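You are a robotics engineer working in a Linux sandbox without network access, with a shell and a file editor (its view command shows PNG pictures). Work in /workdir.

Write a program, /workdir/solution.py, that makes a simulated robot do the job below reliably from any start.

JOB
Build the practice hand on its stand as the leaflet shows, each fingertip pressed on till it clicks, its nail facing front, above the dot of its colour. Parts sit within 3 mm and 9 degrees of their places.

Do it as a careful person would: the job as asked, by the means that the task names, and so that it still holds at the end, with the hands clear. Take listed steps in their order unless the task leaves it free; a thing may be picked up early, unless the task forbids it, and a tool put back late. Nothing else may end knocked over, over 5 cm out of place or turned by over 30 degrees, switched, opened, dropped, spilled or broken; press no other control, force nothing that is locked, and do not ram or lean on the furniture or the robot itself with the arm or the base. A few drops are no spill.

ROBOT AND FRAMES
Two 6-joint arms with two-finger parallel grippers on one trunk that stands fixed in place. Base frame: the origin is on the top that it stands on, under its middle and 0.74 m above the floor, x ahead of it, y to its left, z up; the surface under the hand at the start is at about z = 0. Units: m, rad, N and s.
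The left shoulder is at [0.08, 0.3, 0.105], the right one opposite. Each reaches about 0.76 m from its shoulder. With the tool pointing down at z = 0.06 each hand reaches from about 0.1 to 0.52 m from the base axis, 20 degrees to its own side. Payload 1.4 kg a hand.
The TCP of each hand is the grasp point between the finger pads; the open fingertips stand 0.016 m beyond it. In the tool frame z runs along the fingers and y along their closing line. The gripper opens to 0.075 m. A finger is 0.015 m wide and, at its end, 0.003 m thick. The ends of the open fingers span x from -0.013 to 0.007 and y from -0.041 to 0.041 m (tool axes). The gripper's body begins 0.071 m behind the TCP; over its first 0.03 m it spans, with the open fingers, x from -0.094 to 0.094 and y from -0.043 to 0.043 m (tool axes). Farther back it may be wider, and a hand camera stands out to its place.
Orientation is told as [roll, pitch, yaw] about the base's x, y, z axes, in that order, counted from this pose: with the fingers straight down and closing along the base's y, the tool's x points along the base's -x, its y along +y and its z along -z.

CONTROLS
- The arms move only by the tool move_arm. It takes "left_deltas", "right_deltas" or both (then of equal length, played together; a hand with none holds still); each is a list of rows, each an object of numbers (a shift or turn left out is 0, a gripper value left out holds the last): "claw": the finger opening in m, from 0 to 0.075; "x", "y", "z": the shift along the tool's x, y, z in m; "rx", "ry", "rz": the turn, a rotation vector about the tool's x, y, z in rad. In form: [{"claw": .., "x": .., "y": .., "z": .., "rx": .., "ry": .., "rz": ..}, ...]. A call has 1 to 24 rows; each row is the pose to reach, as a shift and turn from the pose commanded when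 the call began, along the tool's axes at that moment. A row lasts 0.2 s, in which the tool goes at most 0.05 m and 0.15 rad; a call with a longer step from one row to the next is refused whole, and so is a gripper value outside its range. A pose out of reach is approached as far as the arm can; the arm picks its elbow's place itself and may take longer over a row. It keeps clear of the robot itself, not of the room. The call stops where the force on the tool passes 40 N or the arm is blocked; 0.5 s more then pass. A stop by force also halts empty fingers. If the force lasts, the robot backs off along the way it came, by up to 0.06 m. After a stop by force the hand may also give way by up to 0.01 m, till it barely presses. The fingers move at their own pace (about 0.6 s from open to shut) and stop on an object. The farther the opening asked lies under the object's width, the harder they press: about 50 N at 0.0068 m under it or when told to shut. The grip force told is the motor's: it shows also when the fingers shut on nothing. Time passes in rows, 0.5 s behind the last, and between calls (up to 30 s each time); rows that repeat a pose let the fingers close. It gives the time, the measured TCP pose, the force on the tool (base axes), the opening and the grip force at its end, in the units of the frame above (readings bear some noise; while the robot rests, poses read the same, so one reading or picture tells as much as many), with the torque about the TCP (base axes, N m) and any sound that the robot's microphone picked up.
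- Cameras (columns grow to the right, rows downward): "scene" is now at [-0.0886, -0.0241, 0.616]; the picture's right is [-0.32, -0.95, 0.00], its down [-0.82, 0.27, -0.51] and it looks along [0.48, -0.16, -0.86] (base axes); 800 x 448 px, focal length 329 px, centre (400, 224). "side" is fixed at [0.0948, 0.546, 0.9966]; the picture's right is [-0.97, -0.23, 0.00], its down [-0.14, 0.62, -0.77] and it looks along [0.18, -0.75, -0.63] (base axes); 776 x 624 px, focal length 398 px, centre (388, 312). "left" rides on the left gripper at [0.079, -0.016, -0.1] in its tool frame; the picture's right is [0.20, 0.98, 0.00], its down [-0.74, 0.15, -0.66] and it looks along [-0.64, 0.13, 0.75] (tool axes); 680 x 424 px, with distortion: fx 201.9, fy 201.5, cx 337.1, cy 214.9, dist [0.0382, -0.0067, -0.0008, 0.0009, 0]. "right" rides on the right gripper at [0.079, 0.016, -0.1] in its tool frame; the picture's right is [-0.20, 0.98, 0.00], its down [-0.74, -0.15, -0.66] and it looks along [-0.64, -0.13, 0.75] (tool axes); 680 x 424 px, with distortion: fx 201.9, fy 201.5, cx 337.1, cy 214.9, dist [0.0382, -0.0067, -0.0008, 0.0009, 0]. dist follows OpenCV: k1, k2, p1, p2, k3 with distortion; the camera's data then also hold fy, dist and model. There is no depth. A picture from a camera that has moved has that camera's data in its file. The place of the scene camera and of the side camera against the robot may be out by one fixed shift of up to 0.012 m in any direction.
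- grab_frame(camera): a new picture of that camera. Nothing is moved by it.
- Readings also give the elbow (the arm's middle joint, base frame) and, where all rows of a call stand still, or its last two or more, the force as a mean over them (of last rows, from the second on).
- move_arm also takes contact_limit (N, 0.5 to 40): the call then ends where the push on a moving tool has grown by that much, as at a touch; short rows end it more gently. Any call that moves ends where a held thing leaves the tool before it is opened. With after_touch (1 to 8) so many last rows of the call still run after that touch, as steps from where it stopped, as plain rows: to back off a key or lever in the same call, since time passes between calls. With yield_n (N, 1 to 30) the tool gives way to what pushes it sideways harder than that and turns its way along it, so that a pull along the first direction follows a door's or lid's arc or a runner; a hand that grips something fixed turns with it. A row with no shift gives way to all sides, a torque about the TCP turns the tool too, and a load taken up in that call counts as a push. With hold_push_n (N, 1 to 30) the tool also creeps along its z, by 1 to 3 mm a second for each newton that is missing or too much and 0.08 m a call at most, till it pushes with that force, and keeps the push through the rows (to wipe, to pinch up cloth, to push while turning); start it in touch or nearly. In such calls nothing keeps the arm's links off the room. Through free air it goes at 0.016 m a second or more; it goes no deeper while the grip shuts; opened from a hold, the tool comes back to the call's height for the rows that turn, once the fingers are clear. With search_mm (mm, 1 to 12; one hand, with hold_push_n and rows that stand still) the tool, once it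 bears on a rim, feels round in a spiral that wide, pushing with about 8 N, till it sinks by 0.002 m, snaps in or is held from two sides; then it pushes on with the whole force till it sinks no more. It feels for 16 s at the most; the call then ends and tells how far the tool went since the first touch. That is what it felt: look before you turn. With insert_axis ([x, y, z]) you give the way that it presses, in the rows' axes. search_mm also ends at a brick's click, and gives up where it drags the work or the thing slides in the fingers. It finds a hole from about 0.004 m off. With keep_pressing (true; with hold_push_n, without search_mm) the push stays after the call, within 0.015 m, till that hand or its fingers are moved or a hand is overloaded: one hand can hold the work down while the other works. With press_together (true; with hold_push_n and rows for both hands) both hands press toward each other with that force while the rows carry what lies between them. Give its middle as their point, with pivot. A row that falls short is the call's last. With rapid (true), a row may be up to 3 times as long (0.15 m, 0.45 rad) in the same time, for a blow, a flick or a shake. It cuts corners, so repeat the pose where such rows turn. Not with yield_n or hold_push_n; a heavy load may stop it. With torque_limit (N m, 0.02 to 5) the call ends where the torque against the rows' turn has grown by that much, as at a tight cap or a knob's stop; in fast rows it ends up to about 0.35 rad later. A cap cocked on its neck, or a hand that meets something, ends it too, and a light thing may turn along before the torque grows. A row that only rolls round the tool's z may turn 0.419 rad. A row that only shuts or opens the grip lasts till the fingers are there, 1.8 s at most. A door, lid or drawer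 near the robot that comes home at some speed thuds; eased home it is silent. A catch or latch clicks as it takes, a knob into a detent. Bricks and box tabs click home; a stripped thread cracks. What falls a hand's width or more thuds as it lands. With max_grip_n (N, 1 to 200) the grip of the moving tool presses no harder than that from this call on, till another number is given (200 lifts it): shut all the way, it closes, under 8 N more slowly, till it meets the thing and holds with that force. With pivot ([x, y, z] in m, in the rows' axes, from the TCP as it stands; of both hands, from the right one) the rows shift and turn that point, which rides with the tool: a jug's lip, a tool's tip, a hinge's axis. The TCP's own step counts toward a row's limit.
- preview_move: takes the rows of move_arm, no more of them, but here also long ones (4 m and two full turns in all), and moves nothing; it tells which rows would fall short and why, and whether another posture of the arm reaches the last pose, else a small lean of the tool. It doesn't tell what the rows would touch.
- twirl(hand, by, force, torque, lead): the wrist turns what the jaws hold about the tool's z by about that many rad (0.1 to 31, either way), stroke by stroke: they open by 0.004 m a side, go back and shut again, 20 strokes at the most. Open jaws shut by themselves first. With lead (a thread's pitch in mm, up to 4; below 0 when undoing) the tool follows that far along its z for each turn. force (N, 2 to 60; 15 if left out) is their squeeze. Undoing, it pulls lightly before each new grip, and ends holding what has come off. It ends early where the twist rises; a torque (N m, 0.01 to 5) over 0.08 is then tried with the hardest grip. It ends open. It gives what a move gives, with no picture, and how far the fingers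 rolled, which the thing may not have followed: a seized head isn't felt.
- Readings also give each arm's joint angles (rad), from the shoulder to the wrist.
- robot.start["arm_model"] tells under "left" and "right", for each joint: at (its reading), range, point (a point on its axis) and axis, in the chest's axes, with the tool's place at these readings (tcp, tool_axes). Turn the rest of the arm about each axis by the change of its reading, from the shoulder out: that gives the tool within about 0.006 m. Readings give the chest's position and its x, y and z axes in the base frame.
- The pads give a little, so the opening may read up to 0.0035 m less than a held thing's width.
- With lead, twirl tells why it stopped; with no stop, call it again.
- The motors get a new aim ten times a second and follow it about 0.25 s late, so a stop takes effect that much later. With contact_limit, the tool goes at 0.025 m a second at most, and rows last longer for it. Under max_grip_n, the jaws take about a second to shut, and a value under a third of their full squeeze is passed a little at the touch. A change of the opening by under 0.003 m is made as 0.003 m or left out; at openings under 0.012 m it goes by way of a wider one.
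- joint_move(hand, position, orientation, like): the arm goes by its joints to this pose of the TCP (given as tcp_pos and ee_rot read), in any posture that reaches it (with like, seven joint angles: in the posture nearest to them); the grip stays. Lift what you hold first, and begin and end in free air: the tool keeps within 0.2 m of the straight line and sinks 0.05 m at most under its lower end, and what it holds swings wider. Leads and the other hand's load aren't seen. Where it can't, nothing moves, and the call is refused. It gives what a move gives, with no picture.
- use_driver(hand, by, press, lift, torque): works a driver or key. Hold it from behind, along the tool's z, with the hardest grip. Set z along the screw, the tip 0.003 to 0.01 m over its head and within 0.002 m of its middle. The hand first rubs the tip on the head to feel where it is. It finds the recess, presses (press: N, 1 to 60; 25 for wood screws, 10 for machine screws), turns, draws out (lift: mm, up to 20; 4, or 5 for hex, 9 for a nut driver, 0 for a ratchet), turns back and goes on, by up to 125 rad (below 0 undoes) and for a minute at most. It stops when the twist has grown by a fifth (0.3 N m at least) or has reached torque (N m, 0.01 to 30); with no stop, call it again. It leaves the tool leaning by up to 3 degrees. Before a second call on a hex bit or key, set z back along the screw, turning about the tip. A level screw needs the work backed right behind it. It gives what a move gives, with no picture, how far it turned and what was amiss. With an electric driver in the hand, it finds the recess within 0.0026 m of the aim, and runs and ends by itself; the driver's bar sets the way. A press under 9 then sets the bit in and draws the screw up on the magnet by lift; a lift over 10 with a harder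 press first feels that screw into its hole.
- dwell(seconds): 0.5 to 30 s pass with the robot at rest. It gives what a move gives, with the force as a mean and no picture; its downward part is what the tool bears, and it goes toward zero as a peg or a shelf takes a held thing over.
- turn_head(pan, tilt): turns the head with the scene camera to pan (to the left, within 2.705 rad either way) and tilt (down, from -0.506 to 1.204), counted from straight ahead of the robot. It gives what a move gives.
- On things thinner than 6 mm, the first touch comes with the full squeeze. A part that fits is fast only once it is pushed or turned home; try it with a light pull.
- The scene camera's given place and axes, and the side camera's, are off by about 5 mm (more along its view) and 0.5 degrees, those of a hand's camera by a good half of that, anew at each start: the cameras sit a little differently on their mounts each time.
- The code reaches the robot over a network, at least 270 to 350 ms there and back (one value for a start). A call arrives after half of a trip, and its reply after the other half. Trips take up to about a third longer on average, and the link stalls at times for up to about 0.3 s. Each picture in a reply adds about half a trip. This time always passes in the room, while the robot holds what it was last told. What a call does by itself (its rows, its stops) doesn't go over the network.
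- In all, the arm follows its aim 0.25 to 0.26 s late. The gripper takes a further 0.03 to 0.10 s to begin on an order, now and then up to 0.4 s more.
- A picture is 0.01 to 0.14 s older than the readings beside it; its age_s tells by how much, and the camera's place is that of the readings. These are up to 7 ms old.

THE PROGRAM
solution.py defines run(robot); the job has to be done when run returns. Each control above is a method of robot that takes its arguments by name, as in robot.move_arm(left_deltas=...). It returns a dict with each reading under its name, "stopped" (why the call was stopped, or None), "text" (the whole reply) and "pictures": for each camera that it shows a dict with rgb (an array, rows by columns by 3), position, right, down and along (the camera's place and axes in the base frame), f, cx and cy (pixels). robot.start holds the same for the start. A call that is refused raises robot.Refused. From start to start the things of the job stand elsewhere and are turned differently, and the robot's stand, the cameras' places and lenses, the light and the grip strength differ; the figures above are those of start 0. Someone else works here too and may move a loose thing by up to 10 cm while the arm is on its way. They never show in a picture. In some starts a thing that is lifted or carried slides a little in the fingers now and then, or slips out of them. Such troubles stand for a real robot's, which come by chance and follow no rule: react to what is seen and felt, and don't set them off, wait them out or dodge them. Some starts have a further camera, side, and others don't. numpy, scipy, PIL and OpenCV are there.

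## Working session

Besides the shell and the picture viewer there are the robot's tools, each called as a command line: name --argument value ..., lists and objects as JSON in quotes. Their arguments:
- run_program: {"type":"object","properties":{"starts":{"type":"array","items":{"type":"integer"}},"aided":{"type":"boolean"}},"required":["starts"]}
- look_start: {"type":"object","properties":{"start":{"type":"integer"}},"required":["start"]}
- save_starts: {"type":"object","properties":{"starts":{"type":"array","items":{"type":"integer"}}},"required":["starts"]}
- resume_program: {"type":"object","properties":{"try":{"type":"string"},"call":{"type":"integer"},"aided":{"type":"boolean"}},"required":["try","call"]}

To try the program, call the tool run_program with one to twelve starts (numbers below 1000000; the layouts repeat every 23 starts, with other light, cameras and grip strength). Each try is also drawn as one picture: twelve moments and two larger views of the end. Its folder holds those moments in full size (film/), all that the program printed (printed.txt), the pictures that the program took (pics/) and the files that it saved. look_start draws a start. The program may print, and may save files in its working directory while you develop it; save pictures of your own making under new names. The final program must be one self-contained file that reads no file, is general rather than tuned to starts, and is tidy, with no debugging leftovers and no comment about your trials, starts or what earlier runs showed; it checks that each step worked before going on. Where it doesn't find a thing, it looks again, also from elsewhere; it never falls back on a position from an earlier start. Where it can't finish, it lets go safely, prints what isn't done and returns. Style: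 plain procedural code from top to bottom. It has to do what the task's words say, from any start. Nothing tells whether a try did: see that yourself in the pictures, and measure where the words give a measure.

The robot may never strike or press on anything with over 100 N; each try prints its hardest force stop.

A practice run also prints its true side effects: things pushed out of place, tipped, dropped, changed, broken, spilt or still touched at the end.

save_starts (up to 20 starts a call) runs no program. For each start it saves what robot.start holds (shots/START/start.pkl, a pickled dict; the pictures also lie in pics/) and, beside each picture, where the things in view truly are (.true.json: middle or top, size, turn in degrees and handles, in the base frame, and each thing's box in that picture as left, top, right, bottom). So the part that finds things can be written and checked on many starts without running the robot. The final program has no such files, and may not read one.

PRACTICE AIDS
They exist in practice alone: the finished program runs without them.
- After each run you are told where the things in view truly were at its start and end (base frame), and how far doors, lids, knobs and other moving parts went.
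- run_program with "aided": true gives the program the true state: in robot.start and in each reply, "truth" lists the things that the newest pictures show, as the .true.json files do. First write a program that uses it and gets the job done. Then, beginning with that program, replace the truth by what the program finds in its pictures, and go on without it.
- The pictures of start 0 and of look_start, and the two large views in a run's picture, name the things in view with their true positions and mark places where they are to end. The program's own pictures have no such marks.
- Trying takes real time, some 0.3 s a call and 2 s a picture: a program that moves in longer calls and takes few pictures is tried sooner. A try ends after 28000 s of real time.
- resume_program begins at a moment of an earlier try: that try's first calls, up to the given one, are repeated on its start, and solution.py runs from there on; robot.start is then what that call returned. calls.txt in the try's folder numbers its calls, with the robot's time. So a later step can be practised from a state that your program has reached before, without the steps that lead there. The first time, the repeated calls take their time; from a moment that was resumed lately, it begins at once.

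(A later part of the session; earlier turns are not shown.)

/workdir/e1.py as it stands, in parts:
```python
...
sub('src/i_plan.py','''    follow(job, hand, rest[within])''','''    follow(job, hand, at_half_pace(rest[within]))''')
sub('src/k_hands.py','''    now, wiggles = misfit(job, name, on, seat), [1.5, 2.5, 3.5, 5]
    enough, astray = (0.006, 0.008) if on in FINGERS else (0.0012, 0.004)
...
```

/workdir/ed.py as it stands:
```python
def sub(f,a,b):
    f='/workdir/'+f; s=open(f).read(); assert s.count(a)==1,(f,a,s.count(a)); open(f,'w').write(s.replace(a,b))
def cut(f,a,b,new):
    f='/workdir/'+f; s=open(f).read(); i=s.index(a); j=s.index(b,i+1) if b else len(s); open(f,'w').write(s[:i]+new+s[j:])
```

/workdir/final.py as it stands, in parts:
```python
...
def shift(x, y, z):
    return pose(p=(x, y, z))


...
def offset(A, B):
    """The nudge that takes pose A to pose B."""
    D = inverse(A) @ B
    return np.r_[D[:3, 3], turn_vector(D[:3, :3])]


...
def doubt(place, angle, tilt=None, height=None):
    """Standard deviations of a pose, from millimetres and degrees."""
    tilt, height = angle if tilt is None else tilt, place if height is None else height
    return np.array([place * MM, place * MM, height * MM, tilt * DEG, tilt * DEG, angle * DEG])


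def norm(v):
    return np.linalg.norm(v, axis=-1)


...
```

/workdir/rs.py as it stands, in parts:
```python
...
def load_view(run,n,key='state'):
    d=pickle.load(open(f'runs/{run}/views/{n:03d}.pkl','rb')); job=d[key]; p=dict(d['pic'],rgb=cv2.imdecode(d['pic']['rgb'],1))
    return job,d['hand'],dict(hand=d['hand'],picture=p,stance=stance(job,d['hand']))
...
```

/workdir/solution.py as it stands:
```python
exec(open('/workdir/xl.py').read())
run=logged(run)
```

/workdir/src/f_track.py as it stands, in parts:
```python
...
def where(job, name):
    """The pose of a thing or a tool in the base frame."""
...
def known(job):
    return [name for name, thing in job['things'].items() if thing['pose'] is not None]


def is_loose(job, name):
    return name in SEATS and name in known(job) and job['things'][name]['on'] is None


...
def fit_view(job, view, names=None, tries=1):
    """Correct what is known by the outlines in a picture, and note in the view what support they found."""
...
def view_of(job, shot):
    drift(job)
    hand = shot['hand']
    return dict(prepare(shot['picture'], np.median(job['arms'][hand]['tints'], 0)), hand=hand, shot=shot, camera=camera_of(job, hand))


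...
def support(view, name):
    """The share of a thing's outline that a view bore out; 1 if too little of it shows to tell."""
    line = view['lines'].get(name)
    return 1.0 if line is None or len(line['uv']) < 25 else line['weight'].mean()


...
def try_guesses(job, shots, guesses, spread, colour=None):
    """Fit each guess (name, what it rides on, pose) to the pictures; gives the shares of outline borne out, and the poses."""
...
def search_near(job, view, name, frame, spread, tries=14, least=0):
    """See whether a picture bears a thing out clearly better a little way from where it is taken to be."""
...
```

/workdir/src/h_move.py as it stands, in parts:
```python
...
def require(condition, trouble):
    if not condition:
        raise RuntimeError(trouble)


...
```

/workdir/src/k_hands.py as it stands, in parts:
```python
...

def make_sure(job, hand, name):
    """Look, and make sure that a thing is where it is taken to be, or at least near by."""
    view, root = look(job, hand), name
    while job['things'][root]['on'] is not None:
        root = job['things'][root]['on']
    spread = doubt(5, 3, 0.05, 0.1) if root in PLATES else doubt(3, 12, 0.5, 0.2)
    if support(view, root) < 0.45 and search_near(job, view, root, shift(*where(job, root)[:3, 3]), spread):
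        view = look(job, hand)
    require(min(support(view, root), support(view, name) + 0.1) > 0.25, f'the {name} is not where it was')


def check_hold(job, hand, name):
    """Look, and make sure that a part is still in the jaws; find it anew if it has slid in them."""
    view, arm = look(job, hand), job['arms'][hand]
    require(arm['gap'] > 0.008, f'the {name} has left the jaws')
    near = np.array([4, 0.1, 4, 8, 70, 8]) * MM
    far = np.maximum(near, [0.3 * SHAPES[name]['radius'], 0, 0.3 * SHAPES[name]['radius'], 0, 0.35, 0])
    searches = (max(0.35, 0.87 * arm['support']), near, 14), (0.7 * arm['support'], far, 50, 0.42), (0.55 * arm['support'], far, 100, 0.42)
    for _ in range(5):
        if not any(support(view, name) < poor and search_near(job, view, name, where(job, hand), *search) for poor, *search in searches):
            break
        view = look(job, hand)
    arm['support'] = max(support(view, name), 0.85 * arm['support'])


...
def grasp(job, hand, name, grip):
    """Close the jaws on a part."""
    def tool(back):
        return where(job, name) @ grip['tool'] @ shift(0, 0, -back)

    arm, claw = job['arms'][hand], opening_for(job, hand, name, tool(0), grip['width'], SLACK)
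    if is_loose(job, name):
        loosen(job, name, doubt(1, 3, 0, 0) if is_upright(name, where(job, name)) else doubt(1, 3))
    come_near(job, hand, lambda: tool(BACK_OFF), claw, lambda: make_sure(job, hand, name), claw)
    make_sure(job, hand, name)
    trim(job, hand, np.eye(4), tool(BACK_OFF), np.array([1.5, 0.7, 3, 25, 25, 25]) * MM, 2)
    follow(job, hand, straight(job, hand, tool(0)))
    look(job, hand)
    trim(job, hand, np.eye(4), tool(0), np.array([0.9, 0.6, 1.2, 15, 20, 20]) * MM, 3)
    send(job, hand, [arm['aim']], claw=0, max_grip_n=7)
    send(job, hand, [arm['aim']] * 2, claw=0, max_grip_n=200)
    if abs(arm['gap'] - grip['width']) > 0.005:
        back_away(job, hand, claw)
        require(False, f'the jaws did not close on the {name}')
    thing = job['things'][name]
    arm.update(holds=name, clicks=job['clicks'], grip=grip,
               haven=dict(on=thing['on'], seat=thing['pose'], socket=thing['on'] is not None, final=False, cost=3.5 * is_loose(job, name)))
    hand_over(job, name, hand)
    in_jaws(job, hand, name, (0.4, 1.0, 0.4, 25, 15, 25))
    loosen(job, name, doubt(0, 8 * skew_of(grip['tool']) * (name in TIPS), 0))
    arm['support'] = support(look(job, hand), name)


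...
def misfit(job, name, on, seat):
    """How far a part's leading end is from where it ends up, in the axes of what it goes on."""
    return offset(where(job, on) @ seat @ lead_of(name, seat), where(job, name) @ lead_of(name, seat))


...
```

View /workdir/v/a.png

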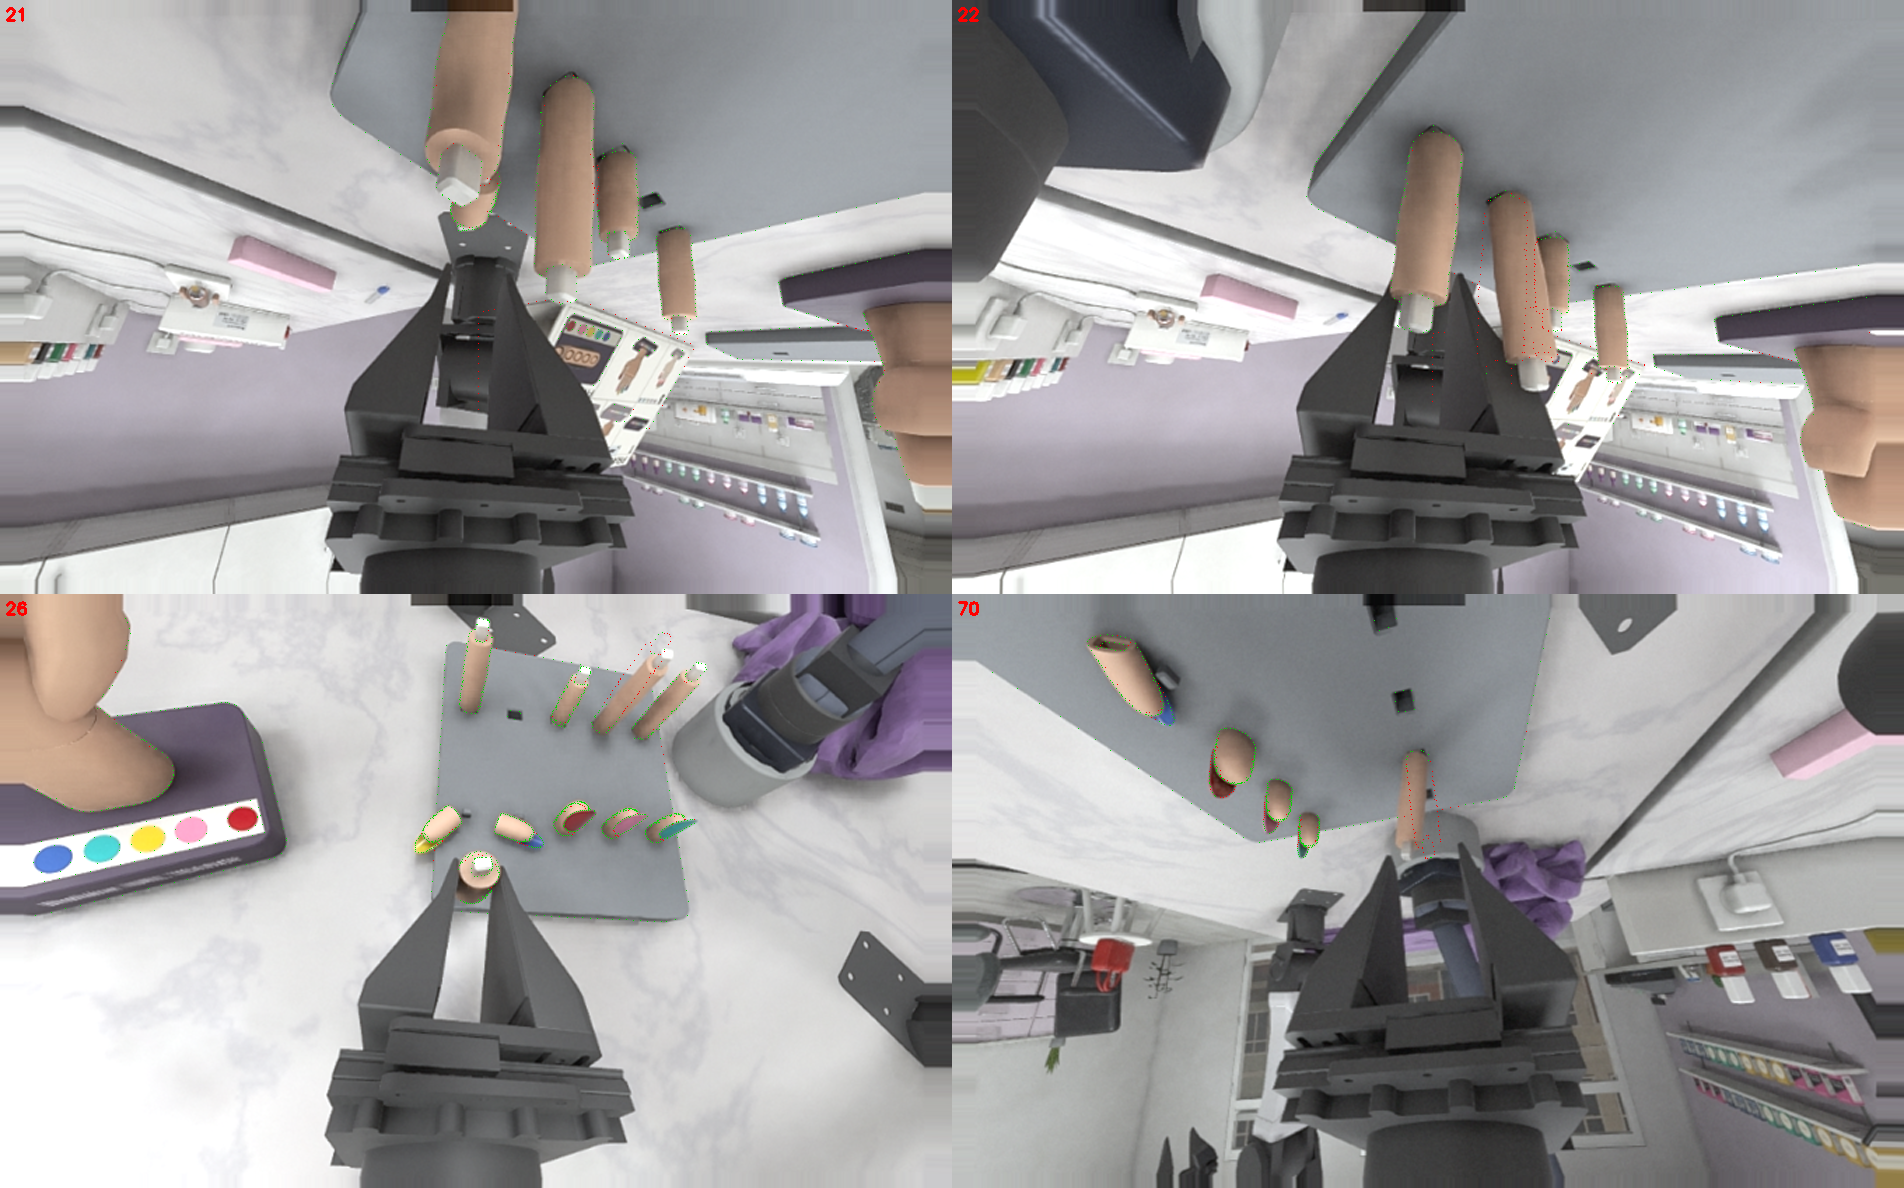

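```bash
cd /workdir; export OMP_NUM_THREADS=1 OPENBLAS_NUM_THREADS=1; cat > e2.py <<'EOF'
from ed import *
cut('src/k_hands.py','def make_sure','def check_hold','''def make_sure(job, hand, name):
    """Look, and make sure that a thing is where it is taken to be, or at least near by; parts may have come to lean in their sockets."""
    view, root, stacked = look(job, hand), name, []
    while job['things'][root]['on'] is not None:
        root, stacked = job['things'][root]['on'], [root] * (job['things'][root]['on'] not in FINGERS) + stacked
    spread = doubt(5, 3, 0.05, 0.1) if root in PLATES else doubt(3, 12, 0.5, 0.2)
    if support(view, root) < 0.45 and search_near(job, view, root, shift(*where(job, root)[:3, 3]), spread):
        view = look(job, hand)
    for part in stacked:
        if support(view, part) < 0.25 and search_near(job, view, part, where(job, part), doubt(1.5, 4, tilt=6), 40, 0.45):
            view = look(job, hand)
    require(min(support(view, root), support(view, name) + 0.1) > 0.25, f'the {name} is not where it was')


''')
EOF
python3 e2.py; cat > t56.py <<'EOF'
exec(open('/workdir/rs.py').read())
def mm(v): return " ".join("%.1f"%(x*1e3) for x in v)
for run,n,name in [('048_start155',k,'long finger') for k in range(70,84)]+[('047_start126',40,'palm'),('047_start126',42,'palm')]:
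    job,h,sh=load_view(run,n,'pre')
    def look(job,hand):
        v=view_of(job,sh); fit_view(job,v); return v
    before=where(job,name)
    try: make_sure(job,h,name); r='ok'
    except Exception as e: r=e
    print(run,n,r,mm(offset(before,where(job,name))),'%.2f'%support(look(job,h),name))
EOF
python3 t56.py; cat old/stub_res.py; ls runs/048_start155/cp_* | tr '\n' ' '
```

```text
048_start155 70 ok 0.1 -1.6 0.9 163.4 -21.0 -11.5 0.71
048_start155 71 ok 0.5 -0.8 1.1 148.1 -14.8 -4.6 0.72
048_start155 72 ok 0.3 -1.1 1.0 156.5 -0.2 20.5 0.77
048_start155 73 ok 0.0 -1.2 1.1 131.5 -11.5 5.2 0.78
048_start155 74 ok 0.2 -1.2 1.1 143.5 -18.5 -13.6 0.76
048_start155 75 ok 0.5 -0.9 1.0 145.5 -65.9 -0.2 0.74
048_start155 76 ok 0.6 -0.6 1.1 153.2 2.3 -0.6 0.78
048_start155 77 ok -0.3 -0.8 1.2 148.0 -25.0 -18.3 0.74
048_start155 78 ok -0.2 -1.1 1.3 154.3 -16.4 -6.0 0.76
048_start155 79 ok -0.1 -1.0 1.1 156.6 -3.6 -10.7 0.74
048_start155 80 ok 0.6 -0.8 0.9 164.0 -5.2 -23.0 0.71
048_start155 81 ok 0.1 -1.2 1.2 142.6 -6.4 2.0 0.79
048_start155 82 ok 0.6 0.4 0.3 186.7 -29.6 0.7 0.73
048_start155 83 ok 0.9 0.4 0.5 191.9 -35.2 21.0 0.76
047_start126 40 ok 2.3 -0.4 4.0 -53.7 135.0 3.9 0.90
047_start126 42 ok 1.3 -1.5 6.0 -92.2 105.6 -7.9 0.89
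exec(open('/workdir/xl.py').read())
def main(robot):
    job,more=resume(robot,'/workdir/runs/%s/cp_%d.pkl'%(RUN,CALL)); CALLS[0]=CALL
    if more: attempt(move_part,job,*more['move']) and attempt(build,job)
    print('The hand is built' if any(attempt(work,job) for _ in range(6)) else 'Not done')
run=logged(main)
runs/048_start155/cp_120.pkl runs/048_start155/cp_157.pkl runs/048_start155/cp_192.pkl runs/048_start155/cp_227.pkl runs/048_start155/cp_260.pkl runs/048_start155/cp_292.pkl runs/048_start155/cp_326.pkl runs/048_start155/cp_333.pkl runs/048_start155/cp_368.pkl runs/048_start155/cp_375.pkl runs/048_start155/cp_410.pkl runs/048_start155/cp_417.pkl runs/048_start155/cp_453.pkl runs/048_start155/cp_459.pkl runs/048_start155/cp_494.pkl runs/048_start155/cp_501.pkl runs/048_start155/cp_538.pkl runs/048_start155/cp_545.pkl runs/048_start155/cp_580.pkl runs/048_start155/cp_586.pkl runs/048_start155/cp_6.pkl runs/048_start155/cp_623.pkl runs/048_start155/cp_630.pkl runs/048_start155/cp_666.pkl runs/048_start155/cp_672.pkl runs/048_start155/cp_707.pkl runs/048_start155/cp_713.pkl runs/048_start155/cp_752.pkl runs/048_start155/cp_759.pkl runs/048_start155/cp_794.pkl runs/048_start155/cp_799.pkl runs/048_start155/cp_81.pkl runs/048_start155/cp_837.pkl runs/048_start155/cp_846.pkl runs/048_start155/cp_882.pkl 
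```

```bash
cd /workdir; export OMP_NUM_THREADS=1 OPENBLAS_NUM_THREADS=1; cat > e3.py <<'EOF'
from ed import *
sub('src/k_hands.py','''    thing = job['things'][name]
    arm.update(holds=name, clicks=job['clicks'], grip=grip,
               haven=dict(on=thing['on'], seat=thing['pose'], socket=thing['on'] is not None, final=False, cost=3.5 * is_loose(job, name)))
''','''    thing, loose = job['things'][name], is_loose(job, name)
    arm.update(holds=name, clicks=job['clicks'], grip=grip,
               haven=dict(on=thing['on'], seat=thing['pose' if loose else 'seat'], socket=not loose, final=False, cost=3.5 * loose))
''')
EOF
python3 e3.py; (cat old/stub_res.py; echo "RUN,CALL='048_start155',326") > solution.py
```

```text
(no output)
```

resume_program --try "048_start155" --call 326

```text
start 155: the program ran to its end; ended at 4205 s after 1166 calls; force stops 0; side effects: none; picture: runs/049_start155/film.png
truly, at the start (base frame, m): hand stand middle [0.403, -0.253, 0.012], turned 156.0 degrees; practice little finger middle [0.12, -0.127, 0.033], turned 135.0 degrees; wrist piece middle [0.604, -0.438, 0.033], turned 139.0 degrees; palm piece middle [0.535, -0.517, 0.055], turned 139.0 degrees; practice finger middle [0.175, -0.182, 0.041], turned 135.0 degrees; practice long finger middle [0.093, -0.1, 0.047], turned 135.0 degrees; practice finger middle [0.065, -0.072, 0.041], turned 135.0 degrees; practice thumb middle [0.058, -0.147, 0.026], turned 167.0 degrees; blue fingertip middle [0.228, -0.074, 0.024], turned -157.0 degrees; teal fingertip middle [0.136, -0.001, 0.034], turned 135.0 degrees; yellow fingertip middle [0.275, -0.114, 0.024], turned 90.0 degrees; pink fingertip middle [0.164, -0.029, 0.034], turned 135.0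 degrees; red fingertip middle [0.191, -0.056, 0.034], turned 135.0 degrees; palm holder middle [0.568, -0.48, 0.01], turned 139.0 degrees; practice hand leaflet middle [0.266, -0.583, 0.133], turned 141.0 degrees; finger holder middle [0.156, -0.092, 0.012], turned 135.0 degrees
truly, at the end (base frame, m): hand stand middle [0.403, -0.253, 0.012], turned 156.0 degrees; practice little finger middle [0.43, -0.274, 0.163], turned -23.0 degrees; wrist piece middle [0.4, -0.261, 0.037], turned 157.0 degrees; palm piece middle [0.388, -0.255, 0.097], turned 157.0 degrees; practice finger middle [0.409, -0.265, 0.171], turned 157.0 degrees; practice long finger middle [0.389, -0.256, 0.177], turned -23.0 degrees; practice finger middle [0.369, -0.247, 0.171], turned -23.0 degrees; practice thumb middle [0.344, -0.236, 0.129], turned -23.0 degrees; blue fingertip middle [0.431, -0.273, 0.207], turned 158.0 degrees; teal fingertip middle [0.409, -0.265, 0.216], turned 158.0 degrees; yellow fingertip middle [0.39, -0.256, 0.228], turned 155.0 degrees; pink fingertip middle [0.37, -0.247, 0.217], turned 158.0 degrees; red fingertip middle [0.344, -0.236, 0.165], turned 159.0 degrees; practice hand leaflet middle [0.266, -0.583, 0.133], turned 141.0 degrees
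truly, parts that move: nail drill bit turns from 0 (shut) to 360 (open) degrees: -0 at the start, -0 to -0 on the way, -0 at the end
```

```bash
cd /workdir; python3 lg.py 049 | cut -c1-900
```

```text
## 049_start155 red R t20 p180 2.1 e4.1/5.7 snap 20N(3,-1); blue NONE; teal R t25 p-165 5.6 e4.5/4.5 snap 20N(1,1); pink R t45 p-90 3.8 e5.2/5.1 snap 18.5N(3,1); yellow R t70 p-90 7.5 L2 e5.5/5.5 snap 17N(0,1); blue NONE; shoved blue [ 0.307 -0.102  0.022] 
   TROUBLE RuntimeError('the blue tip cannot be found or taken yet') build:87 cpu 54 call 561
   miss[blue tip]; miss[blue tip]; ID blue tip 4/90; blue R t90 p-90 Nlie > R t55 p-90 12.0; blue R t55 p-90 4.2 L5 
   TROUBLE RuntimeError('the little finger is not where it was') work:110>build:83>move_part:83>move_part:64>bring:210>insert:196>carry_over:108>come_near:114>check:101>make_sure:21 cpu 98 call 700
   miss[blue tip]; miss[little finger, blue tip]; ID None 4; ID None 4; ID None 4; ID None 4; miss[little finger, blue tip]; miss[little finger, blue tip]; ID None 4; ID None 4; ID None 4; ID None 3
   TROUBLE RuntimeError('the little finger cannot be found or taken yet') work:110>build:87 cpu 174 call 901
   miss[little finger, blue tip]; miss[little finger, blue tip]; ID None 4; ID None 4; miss[little finger, blue tip]; miss[little finger, blue tip]; ID None 4; ID None 4
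   TROUBLE RuntimeError('the little finger cannot be found or taken yet') work:110>build:87 cpu 227 call 1035
   miss[little finger, blue tip]; miss[little finger, blue tip]; ID little finger 4/88; ID blue tip 4/93; little R t80 p-90 5.8 L3; blue R t60 p-90 6.3 
   TROUBLE RuntimeError('the blue tip is not where it was') work:110>build:83>move_part:83>move_part:61>grasp:54>come_near:114><lambda>:54>make_sure:21 cpu 267 call 1183
   miss[blue tip]; miss[blue tip]; ID None 4; ID None 4; ID None 4; miss[blue tip]; miss[blue tip]; ID None 4; ID None 4; ID None 3
   TROUBLE RuntimeError('the blue tip cannot be found or taken yet') work:110>build:87 cpu 331 call 1330
   miss[blue tip]; miss[blue tip]; ID None 4; ID None 4; ID None 4; miss[blue tip]; miss[blue tip]; ID None 4; ID None 4; ID None 4; ID None 4
   TROUBLE RuntimeError('the blue tip cannot be found or taken yet') work:110>build:87 cpu 389 call 1492
   Not done
   END cpu 389 call 1492
```

```bash
cd /workdir; grep -n -A75 "PLAN blue tip R t55 p-90 SEAT 4.2" runs/049_start155/log.txt | cut -c1-190; grep -n -A70 "PLAN little finger" runs/049_start155/log.txt | cut -c1-190
```

```text
186:PLAN blue tip R t55 p-90 SEAT 4.2 cpu 94 call 644
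187-  look 69 <lambda>? finr 66 blut 72 
188-  look 70 grasp? finr 65 blut 74 
189-    trim 0 -0.9 0.1 -0.6 14.1 13.5 -0.5
190-  look 71 grasp finr 60 blut 64 
191-    trim 0 -0.1 -0.5 -0.9 1.1 3.0 -2.0
192-  look 72 grasp finr 63 blut 76 | -0.0 0.1 -0.1 1.8 2.2 3.9
193-   grasped F 1 -1 -0 gap 14.1 of 15.0
194-  look 73 lift? finr 63 blut 72 | -0.1 0.2 -0.0 5.0 5.9 0.7
195-  look 74 check? ind 84 lonf 90 rinf 82 lite 56 redi 44 pint 60 yelw 74 teat 67 blut 66 | -0.0 0.3 0.0 17.0 2.8 3.0
196-  look 75 check? ind 85 lonf 90 rinf 82 lite 54 redi 45 pint 60 yelw 75 teat 69 blut 63 | 0.0 0.2 -0.0 9.0 0.2 0.9
197-  look 76 land pal 70 thu 82 ind 82 lonf 73 rinf 80 lite 53 redi 52 pint 69 yelw 77 teat 81 blut 71 | 0.0 0.3 -0.0 8.4 0.7 1.2
198-    trim 3 0.0 -0.4 0.7 15.5 -14.0 29.9
199-  look 77 land pal 67 thu 82 ind 83 lonf 71 rinf 82 lite 57 redi 48 pint 69 yelw 75 teat 83 blut 70 | 0.0 0.0 -0.0 1.5 -1.7 4.5
200-    trim 0 0.3 -0.2 2.2 16.9 -10.5 32.0
201-   land -0.0 0.0 : 0.1 -1.1 0.1 13.7 -15.5 34.1 F -3 2 -1 gap 14.1
202-  look 78 land pal 68 ind 83 lonf 72 rinf 87 lite 60 redi 51 pint 69 yelw 75 teat 83 blut 67 | -0.0 0.3 -0.0 6.5 1.8 0.9
203-    trim 3 -0.5 -0.4 -1.3 18.3 -10.0 35.2
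204-  look 79 land pal 68 thu 74 ind 80 lonf 74 rinf 80 lite 61 redi 52 pint 69 yelw 80 teat 71 blut 70 | 0.0 0.1 -0.0 3.2 -0.6 2.1
205-    trim 1 -0.3 -0.0 0.3 22.0 -17.3 27.6
206-   land -0.0 0.0 : -0.9 0.3 -1.2 21.4 -20.1 27.2 F -1 1 -1 gap 14.1
207-  look 80 land pal 62 thu 82 ind 86 lonf 75 rinf 89 lite 59 redi 53 pint 68 yelw 80 teat 76 blut 73 | 0.0 0.1 0.0 -0.9 0.5 4.7
208-    trim 4 0.8 -0.2 -1.5 10.2 -19.4 24.5
209-  look 81 land pal 71 thu 81 ind 79 lonf 71 rinf 83 lite 61 redi 53 pint 70 yelw 72 teat 71 blut 70 | 0.0 0.2 -0.0 2.9 -0.2 1.4
210-    trim 2 -0.1 -0.1 1.0 6.6 -1.4 34.5
211-   land 0.6 1.3 : 0.0 -2.3 0.4 1.4 -1.4 35.4 F -1 0 0 gap 14.1
212-  look 82 land pal 70 thu 85 ind 82 lonf 73 rinf 81 lite 60 redi 58 pint 67 yelw 77 teat 81 blut 70 | 0.0 0.2 0.0 1.7 -0.7 4.3
213-    trim 1 0.1 0.1 -0.2 8.3 -8.8 23.8
214-  look 83 land pal 77 thu 86 ind 83 lonf 74 rinf 86 lite 62 redi 56 pint 68 yelw 77 teat 79 blut 72 | 0.0 0.1 -0.0 1.5 -0.9 3.5
215-    trim 0 0.5 0.2 1.4 9.6 -6.0 25.5
216-   land -0.6 -1.3 : -0.0 1.2 -1.5 10.2 -12.6 26.5 F -3 2 -2 gap 14.1
217-  look 84 check? ind 86 lonf 85 rinf 81 lite 3 redi 41 pint 64 yelw 78 teat 66 blut 60 | 0.1 0.1 -0.0 -0.3 -0.4 3.0
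218-   search little finger 40 0.45 False
219-TROUBLE RuntimeError('the little finger is not where it was') work:110>build:83>move_part:83>move_part:64>bring:210>insert:196>carry_over:108>come_near:114>check:101>make_sure:21 cpu 98 
220-  look 85 lift? ind 93 lonf 86 rinf 79 lite 4 pint 67 yelw 74 teat 67 blut 59 | 0.0 0.1 0.1 0.4 2.4 1.2
221-  look 86 check? finr 64 blut 68 | 0.1 0.1 -0.1 -3.7 -1.0 -2.1
222-  look 87 land finr 70 blut 68 | 0.0 0.1 -0.0 -3.2 -0.1 -3.2
223-    trim 1 -0.1 -1.0 0.9 -4.1 2.8 13.0
224-  look 88 land finr 69 blut 64 | 0.0 0.0 -0.0 -2.9 -1.4 -5.6
225-    trim 1 -0.4 -0.4 -1.1 -2.6 -1.0 4.8
226-   land 0.0 0.0 : -0.0 1.4 1.0 17.9 9.4 -7.7 F -4 -4 3 gap 14.1
227-  look 89 let_go? finr 67 blut 76 
228-RESULT blue tip Nlie False 0.8 0.3 -0.7 -39.5 -7.4 9.9 cpu 100 call 717
229-CHECK missing ['blue tip'] cpu 102 call 750
230-CHECK missing ['little finger', 'blue tip'] cpu 106 call 755
231-IDENT None [ 0.213 -0.022  0.022] 4  cpu 115 call 770
232-IDENT None [-0.068 -0.372  0.012] 4  cpu 123 call 784
233-IDENT None [-0.032 -0.406  0.082] 4  cpu 126 call 795
234-IDENT None [-0.04  -0.315  0.085] 4  cpu 134 call 811
235-CHECK missing ['little finger', 'blue tip'] cpu 139 call 843
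236-CHECK missing ['little finger', 'blue tip'] cpu 143 call 849
237-IDENT None [ 0.213 -0.022  0.022] 4  cpu 152 call 865
238-IDENT None [-0.077 -0.384  0.012] 4  cpu 159 call 877
239-IDENT None [-0.026 -0.398  0.076] 4  cpu 162 call 887
240-IDENT None [-0.049 -0.332  0.072] 3  cpu 171 call 901
241-TROUBLE RuntimeError('the little finger cannot be found or taken yet') work:110>build:87 cpu 174 call 901
242-CHECK missing ['little finger', 'blue tip'] cpu 176 call 933
243-CHECK missing ['little finger', 'blue tip'] cpu 180 call 939
244-IDENT None [ 0.214 -0.023  0.022] 4  cpu 189 call 952
245-IDENT None [-0.054 -0.391  0.043] 4  cpu 196 call 965
246-CHECK missing ['little finger', 'blue tip'] cpu 201 call 997
247-CHECK missing ['little finger', 'blue tip'] cpu 205 call 1003
248-IDENT None [ 0.213 -0.022  0.023] 4  cpu 214 call 1017
249-IDENT None [-0.053 -0.39   0.046] 4  cpu 224 call 1035
250-TROUBLE RuntimeError('the little finger cannot be found or taken yet') work:110>build:87 cpu 227 call 1035
251-CHECK missing ['little finger', 'blue tip'] cpu 229 call 1067
252-CHECK missing ['little finger', 'blue tip'] cpu 234 call 1076
253-IDENT little finger [ 0.212 -0.022  0.022] 4 tilt 88 cpu 243 call 1091
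254-IDENT blue tip [ 0.231 -0.036  0.023] 4 tilt 93 cpu 255 call 1115
255-PLAN little finger R t80 p-90 SEAT 5.8 cpu 260 call 1115
256-  look 90 <lambda>? leae 31 finr 71 lite 59 blut 66 
257-  look 91 grasp? finr 71 lite 60 blut 74 
258-    trim 1 -0.7 -0.1 -0.9 -4.4 0.4 -1.0
259-  look 92 grasp finr 70 lite 53 blut 66 
260-    trim 1 0.0 -0.1 -0.4 -5.5 -1.4 6.1
261-  look 93 grasp finr 71 lite 45 blut 73 | 0.4 -0.2 -0.1 -2.1 -7.0 2.0
255:PLAN little finger R t80 p-90 SEAT 5.8 cpu 260 call 1115
256-  look 90 <lambda>? leae 31 finr 71 lite 59 blut 66 
257-  look 91 grasp? finr 71 lite 60 blut 74 
258-    trim 1 -0.7 -0.1 -0.9 -4.4 0.4 -1.0
259-  look 92 grasp finr 70 lite 53 blut 66 
260-    trim 1 0.0 -0.1 -0.4 -5.5 -1.4 6.1
261-  look 93 grasp finr 71 lite 45 blut 73 | 0.4 -0.2 -0.1 -2.1 -7.0 2.0
262-   grasped F 1 1 1 gap 14.6 of 15.5
263-  look 94 lift? finr 72 lite 49 | 0.0 -0.2 -0.0 1.8 -1.8 3.2
264-  look 95 check? pal 60 ind 70 lonf 88 rinf 82 lite 49 redi 40 pint 65 yelw 68 teat 71 | 0.0 -0.0 -0.1 0.2 -0.9 -5.4
265-  look 96 check? pal 59 ind 71 lonf 89 rinf 82 lite 50 redi 46 pint 62 yelw 70 teat 74 | 0.0 0.0 -0.0 -3.0 2.4 -10.8
266-  look 97 land pal 56 thu 43 ind 71 lonf 87 rinf 82 lite 52 redi 63 pint 59 yelw 63 teat 67 | 0.0 0.0 -0.0 -0.5 -0.7 -6.9
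267-    trim 4 -0.1 -0.3 0.7 5.2 8.0 14.6
268-  look 98 land pal 59 thu 44 ind 78 lonf 88 rinf 77 lite 51 redi 64 pint 60 yelw 76 | 0.0 0.0 -0.0 0.0 -0.2 -5.4
269-    trim 4 0.8 0.2 -2.4 -0.4 -5.6 12.1
270-   land -0.0 0.0 : 0.7 -0.3 -1.5 -6.0 -3.0 12.5 F -3 4 -2 gap 14.6
271-  look 99 land pal 66 thu 58 ind 71 lonf 85 rinf 83 lite 51 redi 57 pint 59 yelw 72 | 0.0 0.0 -0.0 1.2 -1.0 -2.6
272-    trim 4 0.8 -0.5 1.6 -0.9 -1.8 25.0
273-  look 100 land pal 64 thu 61 ind 76 lonf 86 rinf 86 lite 51 redi 65 pint 60 yelw 77 | 0.0 0.0 0.0 0.2 -0.7 -3.9
274-    trim 1 -0.4 0.2 -1.9 1.1 3.6 21.9
275-   land -0.0 0.0 : 0.2 -0.0 -0.1 0.1 9.2 21.5 F -2 4 -1 gap 14.6
276-  look 101 land pal 68 thu 61 ind 74 lonf 83 rinf 84 lite 52 redi 59 pint 55 yelw 67 | -0.0 0.0 -0.0 -1.0 0.3 -3.1
277-    trim 4 1.2 0.3 -2.5 17.4 -7.3 32.5
278-  look 102 land pal 54 thu 70 ind 72 lonf 85 rinf 58 lite 47 redi 43 pint 38 yelw 73 | 0.0 -0.0 -0.0 0.6 -0.5 -2.7
279-    trim 3 0.1 -0.3 -0.2 -1.0 -5.9 22.1
280-   land 0.5 1.3 : 0.2 -1.8 -1.5 -4.1 -3.2 23.6 F -1 2 -2 gap 14.6
281-   push 7.5 2N : 0.2 -0.7 7.9 2.3 11.2 25.7 F 1 -1 3 gap 14.6
282-   push 2.9 2N : -1.2 -0.7 2.5 2.4 11.2 29.8 F 0 -2 4 gap 14.6
283-   push -2.0 2N : -0.7 -0.6 1.2 2.1 9.6 30.7 F 0 2 5 gap 14.6
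284-  look 103 let_go? pal 64 ind 47 lonf 47 rinf 69 lite 90 redi 56 pint 52 
285-RESULT little finger SEAT True 0.1 0.0 -0.0 -1.0 3.4 0.2 cpu 263 call 1178
286-PLAN blue tip R t60 p-90 SEAT 6.3 cpu 266 call 1178
287-  look 104 <lambda>? finr 64 blut 0 
288-   search blue tip False
289-TROUBLE RuntimeError('the blue tip is not where it was') work:110>build:83>move_part:83>move_part:61>grasp:54>come_near:114><lambda>:54>make_sure:21 cpu 267 call 1183
290-CHECK missing ['blue tip'] cpu 270 call 1215
291-CHECK missing ['blue tip'] cpu 274 call 1221
292-IDENT None [-0.07  -0.372  0.012] 4  cpu 280 call 1234
293-IDENT None [-0.032 -0.404  0.081] 4  cpu 283 call 1245
294-IDENT None [-0.035 -0.312  0.085] 4  cpu 304 call 1262
295-CHECK missing ['blue tip'] cpu 309 call 1294
296-CHECK missing ['blue tip'] cpu 314 call 1300
297-IDENT None [-0.078 -0.38   0.012] 4  cpu 320 call 1312
298-IDENT None [-0.03  -0.398  0.073] 4  cpu 325 call 1322
299-IDENT None [-0.041 -0.325  0.085] 3  cpu 328 call 1330
300-TROUBLE RuntimeError('the blue tip cannot be found or taken yet') work:110>build:87 cpu 331 call 1330
301-CHECK missing ['blue tip'] cpu 333 call 1362
302-CHECK missing ['blue tip'] cpu 338 call 1370
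303-IDENT None [-0.078 -0.382  0.012] 4  cpu 344 call 1383
304-IDENT None [-0.03  -0.398  0.073] 4  cpu 347 call 1393
305-IDENT None [-0.047 -0.333  0.075] 4  cpu 353 call 1403
306-CHECK missing ['blue tip'] cpu 359 call 1437
307-CHECK missing ['blue tip'] cpu 363 call 1442
308-IDENT None [-0.068 -0.372  0.012] 4  cpu 370 call 1454
309-IDENT None [-0.031 -0.405  0.083] 4  cpu 373 call 1464
310-IDENT None [-0.037 -0.313  0.085] 4  cpu 383 call 1478
311-IDENT None [0.649 0.685 0.072] 4  cpu 385 call 1492
312-TROUBLE RuntimeError('the blue tip cannot be found or taken yet') work:110>build:87 cpu 389 call 1492
313-Not done
314-END cpu 389 call 1492
```

```bash
cd /workdir; export OMP_NUM_THREADS=1 OPENBLAS_NUM_THREADS=1; cat > t57.py <<'EOF'
exec(open('/workdir/rs.py').read())
import re
out=[]
for f in sorted(glob.glob('runs/04[789]*/log.txt')):
    run=f[5:-8]; cur=None; first=True
    for l in open(f):
        if l.startswith('PLAN'): cur=' '.join(l.split()[1:3]) if re.search(r'tip [LR] t\S+ p\S+ (SEAT|stud)',l) else None; k=0
        m=re.match(r'\s+look (\d+) land',l)
        if cur and m:
            k+=1
            if k%2==0 and not('121' in run and 'yellow' in cur): continue
            job,h,sh=load_view(run,int(m[1]),'pre'); on,seat=SEATS[cur]
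            if job['arms'][h]['holds']!=cur or on not in known(job): continue
            z=misfit(job,cur,on,seat)[2]; th=job['things'][on]
            if z>.025 or norm(misfit(job,cur,on,seat)[:2])>.02: continue
            s,_=try_guesses(job,[sh],[(on,th['on'],th['pose']@shift(0,0,d)) for d in (0,z-.007)],doubt(.7,2,height=.7))
            out.append(s[1]-s[0]); 
            if s[1]-s[0]>-.08: print(run,m[1],cur,'z %.1f'%(z*1e3),s.round(2))
print(len(out),np.percentile(out,[0,5,25,50,75,90,95,100]).round(2))
EOF
python3 t57.py
```

```text
047_start118 97 red tip z 16.1 [0.61 0.54]
047_start121 94 red tip z 14.8 [0.54 0.53]
047_start121 116 blue tip z 21.1 [0. 0.]
047_start121 118 blue tip z 22.8 [0.   0.36]
047_start121 120 blue tip z 24.6 [0.   0.44]
047_start121 140 teal tip z 20.8 [0.49 0.48]
047_start121 162 pink tip z 19.5 [0.36 0.62]
047_start121 182 yellow tip z 19.6 [0.5 0.5]
047_start121 183 yellow tip z 18.8 [0. 0.]
047_start121 185 yellow tip z 20.7 [0.   0.02]
047_start121 186 yellow tip z 23.7 [0.   0.01]
047_start121 187 yellow tip z 23.7 [0.   0.02]
047_start123 112 blue tip z 13.5 [0.53 0.49]
047_start123 154 yellow tip z 13.6 [0.62 0.54]
047_start128 131 pink tip z 14.4 [0.44 0.4 ]
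047_start137 78 red tip z 15.6 [0.51 0.52]
047_start137 89 blue tip z 17.7 [0.   0.01]
047_start137 120 yellow tip z 16.3 [0.23 0.33]
047_start137 122 yellow tip z 14.8 [0.   0.32]
047_start137 152 teal tip z 13.8 [0. 0.]
048_start138 114 blue tip z 20.8 [0. 0.]
048_start138 134 teal tip z 21.4 [0.37 0.42]
048_start138 174 yellow tip z 21.6 [0.32 0.38]
048_start140 94 blue tip z 16.4 [0.45 0.55]
048_start140 107 teal tip z 15.7 [0.44 0.53]
048_start140 131 yellow tip z 15.1 [0.53 0.61]
048_start142 87 red tip z 15.0 [0.51 0.45]
048_start142 140 yellow tip z 14.0 [0.14 0.17]
048_start148 78 red tip z 14.1 [0.63 0.58]
048_start153 131 pink tip z 16.3 [0.3  0.25]
048_start153 151 yellow tip z 16.3 [0.3  0.29]
048_start153 153 yellow tip z 14.9 [0. 0.]
048_start154 102 red tip z 15.6 [0.43 0.41]
048_start154 113 blue tip z 18.3 [0.   0.01]
048_start154 155 yellow tip z 18.7 [0.27 0.38]
105 [-0.4  -0.34 -0.22 -0.15 -0.01  0.04  0.1   0.44]
```

```bash
cd /workdir && ls && wc -l src/*.py && cat src/m_run.py
```

```text
__pycache__
armdata.pkl
armfit.py
armfit2.py
armfit3.py
ba.py
ba0.pkl
ba1.pkl
body1.pkl
calib.py
calib2.py
cams0.pkl
cv.py
dev.py
dv.py
e1.py
e2.py
e3.py
e4.py
e5.py
e6.py
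e7.py
ed.py
final.py
gripcams.pkl
gv.pkl
kz.py
kz2.py
kz3.py
kz4.py
kz5.py
kz6.py
kz7.pkl
kz7.py
kz8.py
kzbox.pkl
kzfit.pkl
lg.py
lib0.py
ls.py
mk.py
mkviews.py
o1
o2
old
p16.sh
par.json
pics
pl.sh
rp.py
rs.py
runs
sba.py
shapes0.py
shots
showpar.py
sl.py
solution.py
src
st
start0
sv.py
sv1.pkl
sv2.pkl
sv_last.pkl
svv.py
t1.py
t10.py
t11.py
t12.py
t13.py
t14.py
t15.py
t16.py
t17.py
t18.py
t19.py
t2.py
t20.py
t21.py
t22.py
t23.py
t24.py
t25.py
t26.py
t27.py
t28.py
t29.py
t3.py
t30.py
t31.py
t32.py
t33.py
t34.py
t35.py
t36.py
t37.py
t38.py
t39.py
t4.py
t40.py
t41.py
t42.py
t43.py
t44.py
t45.py
t46.py
t47.py
t48.py
t5.py
t50.py
t51.py
t52.py
t53.py
t54.py
t55.py
t56.py
t57.py
t6.py
t7.py
t8.py
t9.py
tl.py
truth.py
tv.py
v
views0.pkl
views1.pkl
xl.py
zv.py
    83 src/a_math.py
    92 src/b_arm.py
   162 src/c_sight.py
    37 src/d_view.py
   136 src/e_shapes.py
   345 src/f_track.py
   151 src/g_room.py
   139 src/h_move.py
   121 src/i_plan.py
   194 src/i_regrip.py
    40 src/j_find.py
   178 src/j_plates.py
   175 src/j_spots.py
   268 src/k_hands.py
    46 src/l_shove.py
   123 src/m_run.py
  2290 total


# ---------------------------------------------------------------- the job

STEPS = (['wrist'], ['palm'], ['thumb', 'little finger', 'ring finger', 'index finger', 'long finger'],
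         ['red tip', 'blue tip', 'teal tip', 'pink tip', 'yellow tip'])


def hand_shots(job):
    """Pictures of the hand on its stand, from its front and its back."""
    stand = where(job, 'stand')
    return close_shots(job, carry(stand, 0.14 * EZ), lambda _: [unit(EZ + side * stand[:3, 1]) for side in (-1, 1)], 0.21)


def overview(job):
    """Pictures of the whole table, from a little elsewhere each time."""
    aside, shots = np.eye(6)[0] * 0.15 * np.sin(2.4 * job['surveys']), []
    job['surveys'] += 1
    for hand in HANDS:
        for q in SURVEYS[hand]:
            swing_to(job, hand, q + aside)
            shots.append(take_shot(job, hand))
        swing_to(job, hand, PARKED[hand])
    return shots


def survey(job):
    """Look over the table, keep what is still where it was, and find everything else."""
    shots = overview(job)
    if job['tried'] and job['tried'][-1][0] not in job['placed']:
        forget(job, job['tried'][-1][0])
    for name in known(job):
        loosen(job, name, doubt(2, 1, 0, 0) if name in PLATES else doubt(0.5, 1))
    if known(job):
        check_things(job, shots, known(job))
    lost = [name for name in PLATES if name not in known(job)]
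    if lost:
        find_plates(job, shots, lost)
        require(set(PLATES) <= set(known(job)), 'the leaflet, the stand or a holder is not seen')
    if set(lost) & set(HOLDERS):
        tell_holders(job, shots)
    doubtful, job['room'] = [name for name in SEATS if name in missing(job) or name in job['placed']], []
    for name in missing(job):
        put(job, name, *expected_place(job, name))
    map_clutter(job, shots)
    if doubtful:
        check_things(job, shots + (hand_shots(job) if job['placed'] else []), doubtful)
    strike_off_lost(job)
    find_loose(job, shots)
    map_clutter(job, shots)


def strike_off_lost(job):
    for record in (job['placed'], job['done']):
        record.intersection_update(known(job))


def move_part(job, hand, name, grip, place):
    """Take a part and put it at a place; a tip that already sits on its stud is only pressed on."""
    job['tried'].append((name, grip['tool']))
    grasp(job, hand, name, grip)
    if name not in job['placed']:
        lift(job, hand, name)
        bring(job, hand, name, place)
    if place['final']:
        job['arms'][hand]['haven'] = place
        job['placed'].add(name)
        if place['pressed']:
            press(job, hand, name)
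        if place['pressed'] or name not in TIPS:
            job['done'].add(name)
    let_go(job, hand, name, place)


def build(job):
    """Do what is left of the leaflet's steps; a part that cannot be taken yet gets a second turn after the others of its step."""
    for step in STEPS:
        for name in step + step:
            for _ in range(5):
                moves = plan_moves(job, name) if name in known(job) and name not in job['done'] else []
                if not moves:
                    break
                move_part(job, moves[0][0], name, *moves[0][1:])
        left = [name for name in step if name not in job['done']]
        for name in [name for name in left if is_loose(job, name)][:1]:
            shove(job, name)
        require(not left, 'the ' + ', '.join(left) + ' cannot be found or taken yet')


def clear_hands(job):
    """Empty both hands and park them."""
    for hand in HANDS:
        if job['arms'][hand]['holds']:
            put_back(job, hand)
        if job['surveys']:
            park(job, hand)
        else:
            take_aim(job, hand)
            rise(job, hand)
            swing_to(job, hand, PARKED[hand])


def work(job):
    """Take up the job from how things stand, and check the finished hand."""
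    clear_hands(job)
    survey(job)
    if missing(job):
        clear_hands(job)
        survey(job)
    build(job)
    check_things(job, hand_shots(job), list(SEATS))
    strike_off_lost(job)
    require(job['done'].issuperset(SEATS), 'a part is no longer in its place')
    clear_hands(job)


def run(robot):
    job = new_job(robot)
    if any(attempt(work, job) for _ in range(14)):
        print('The practice hand is built.')
    else:
        attempt(clear_hands, job)
        print('Not done: ' + (', '.join(name for name in SEATS if name not in job['done']) or 'parking the arms') + '.')
```

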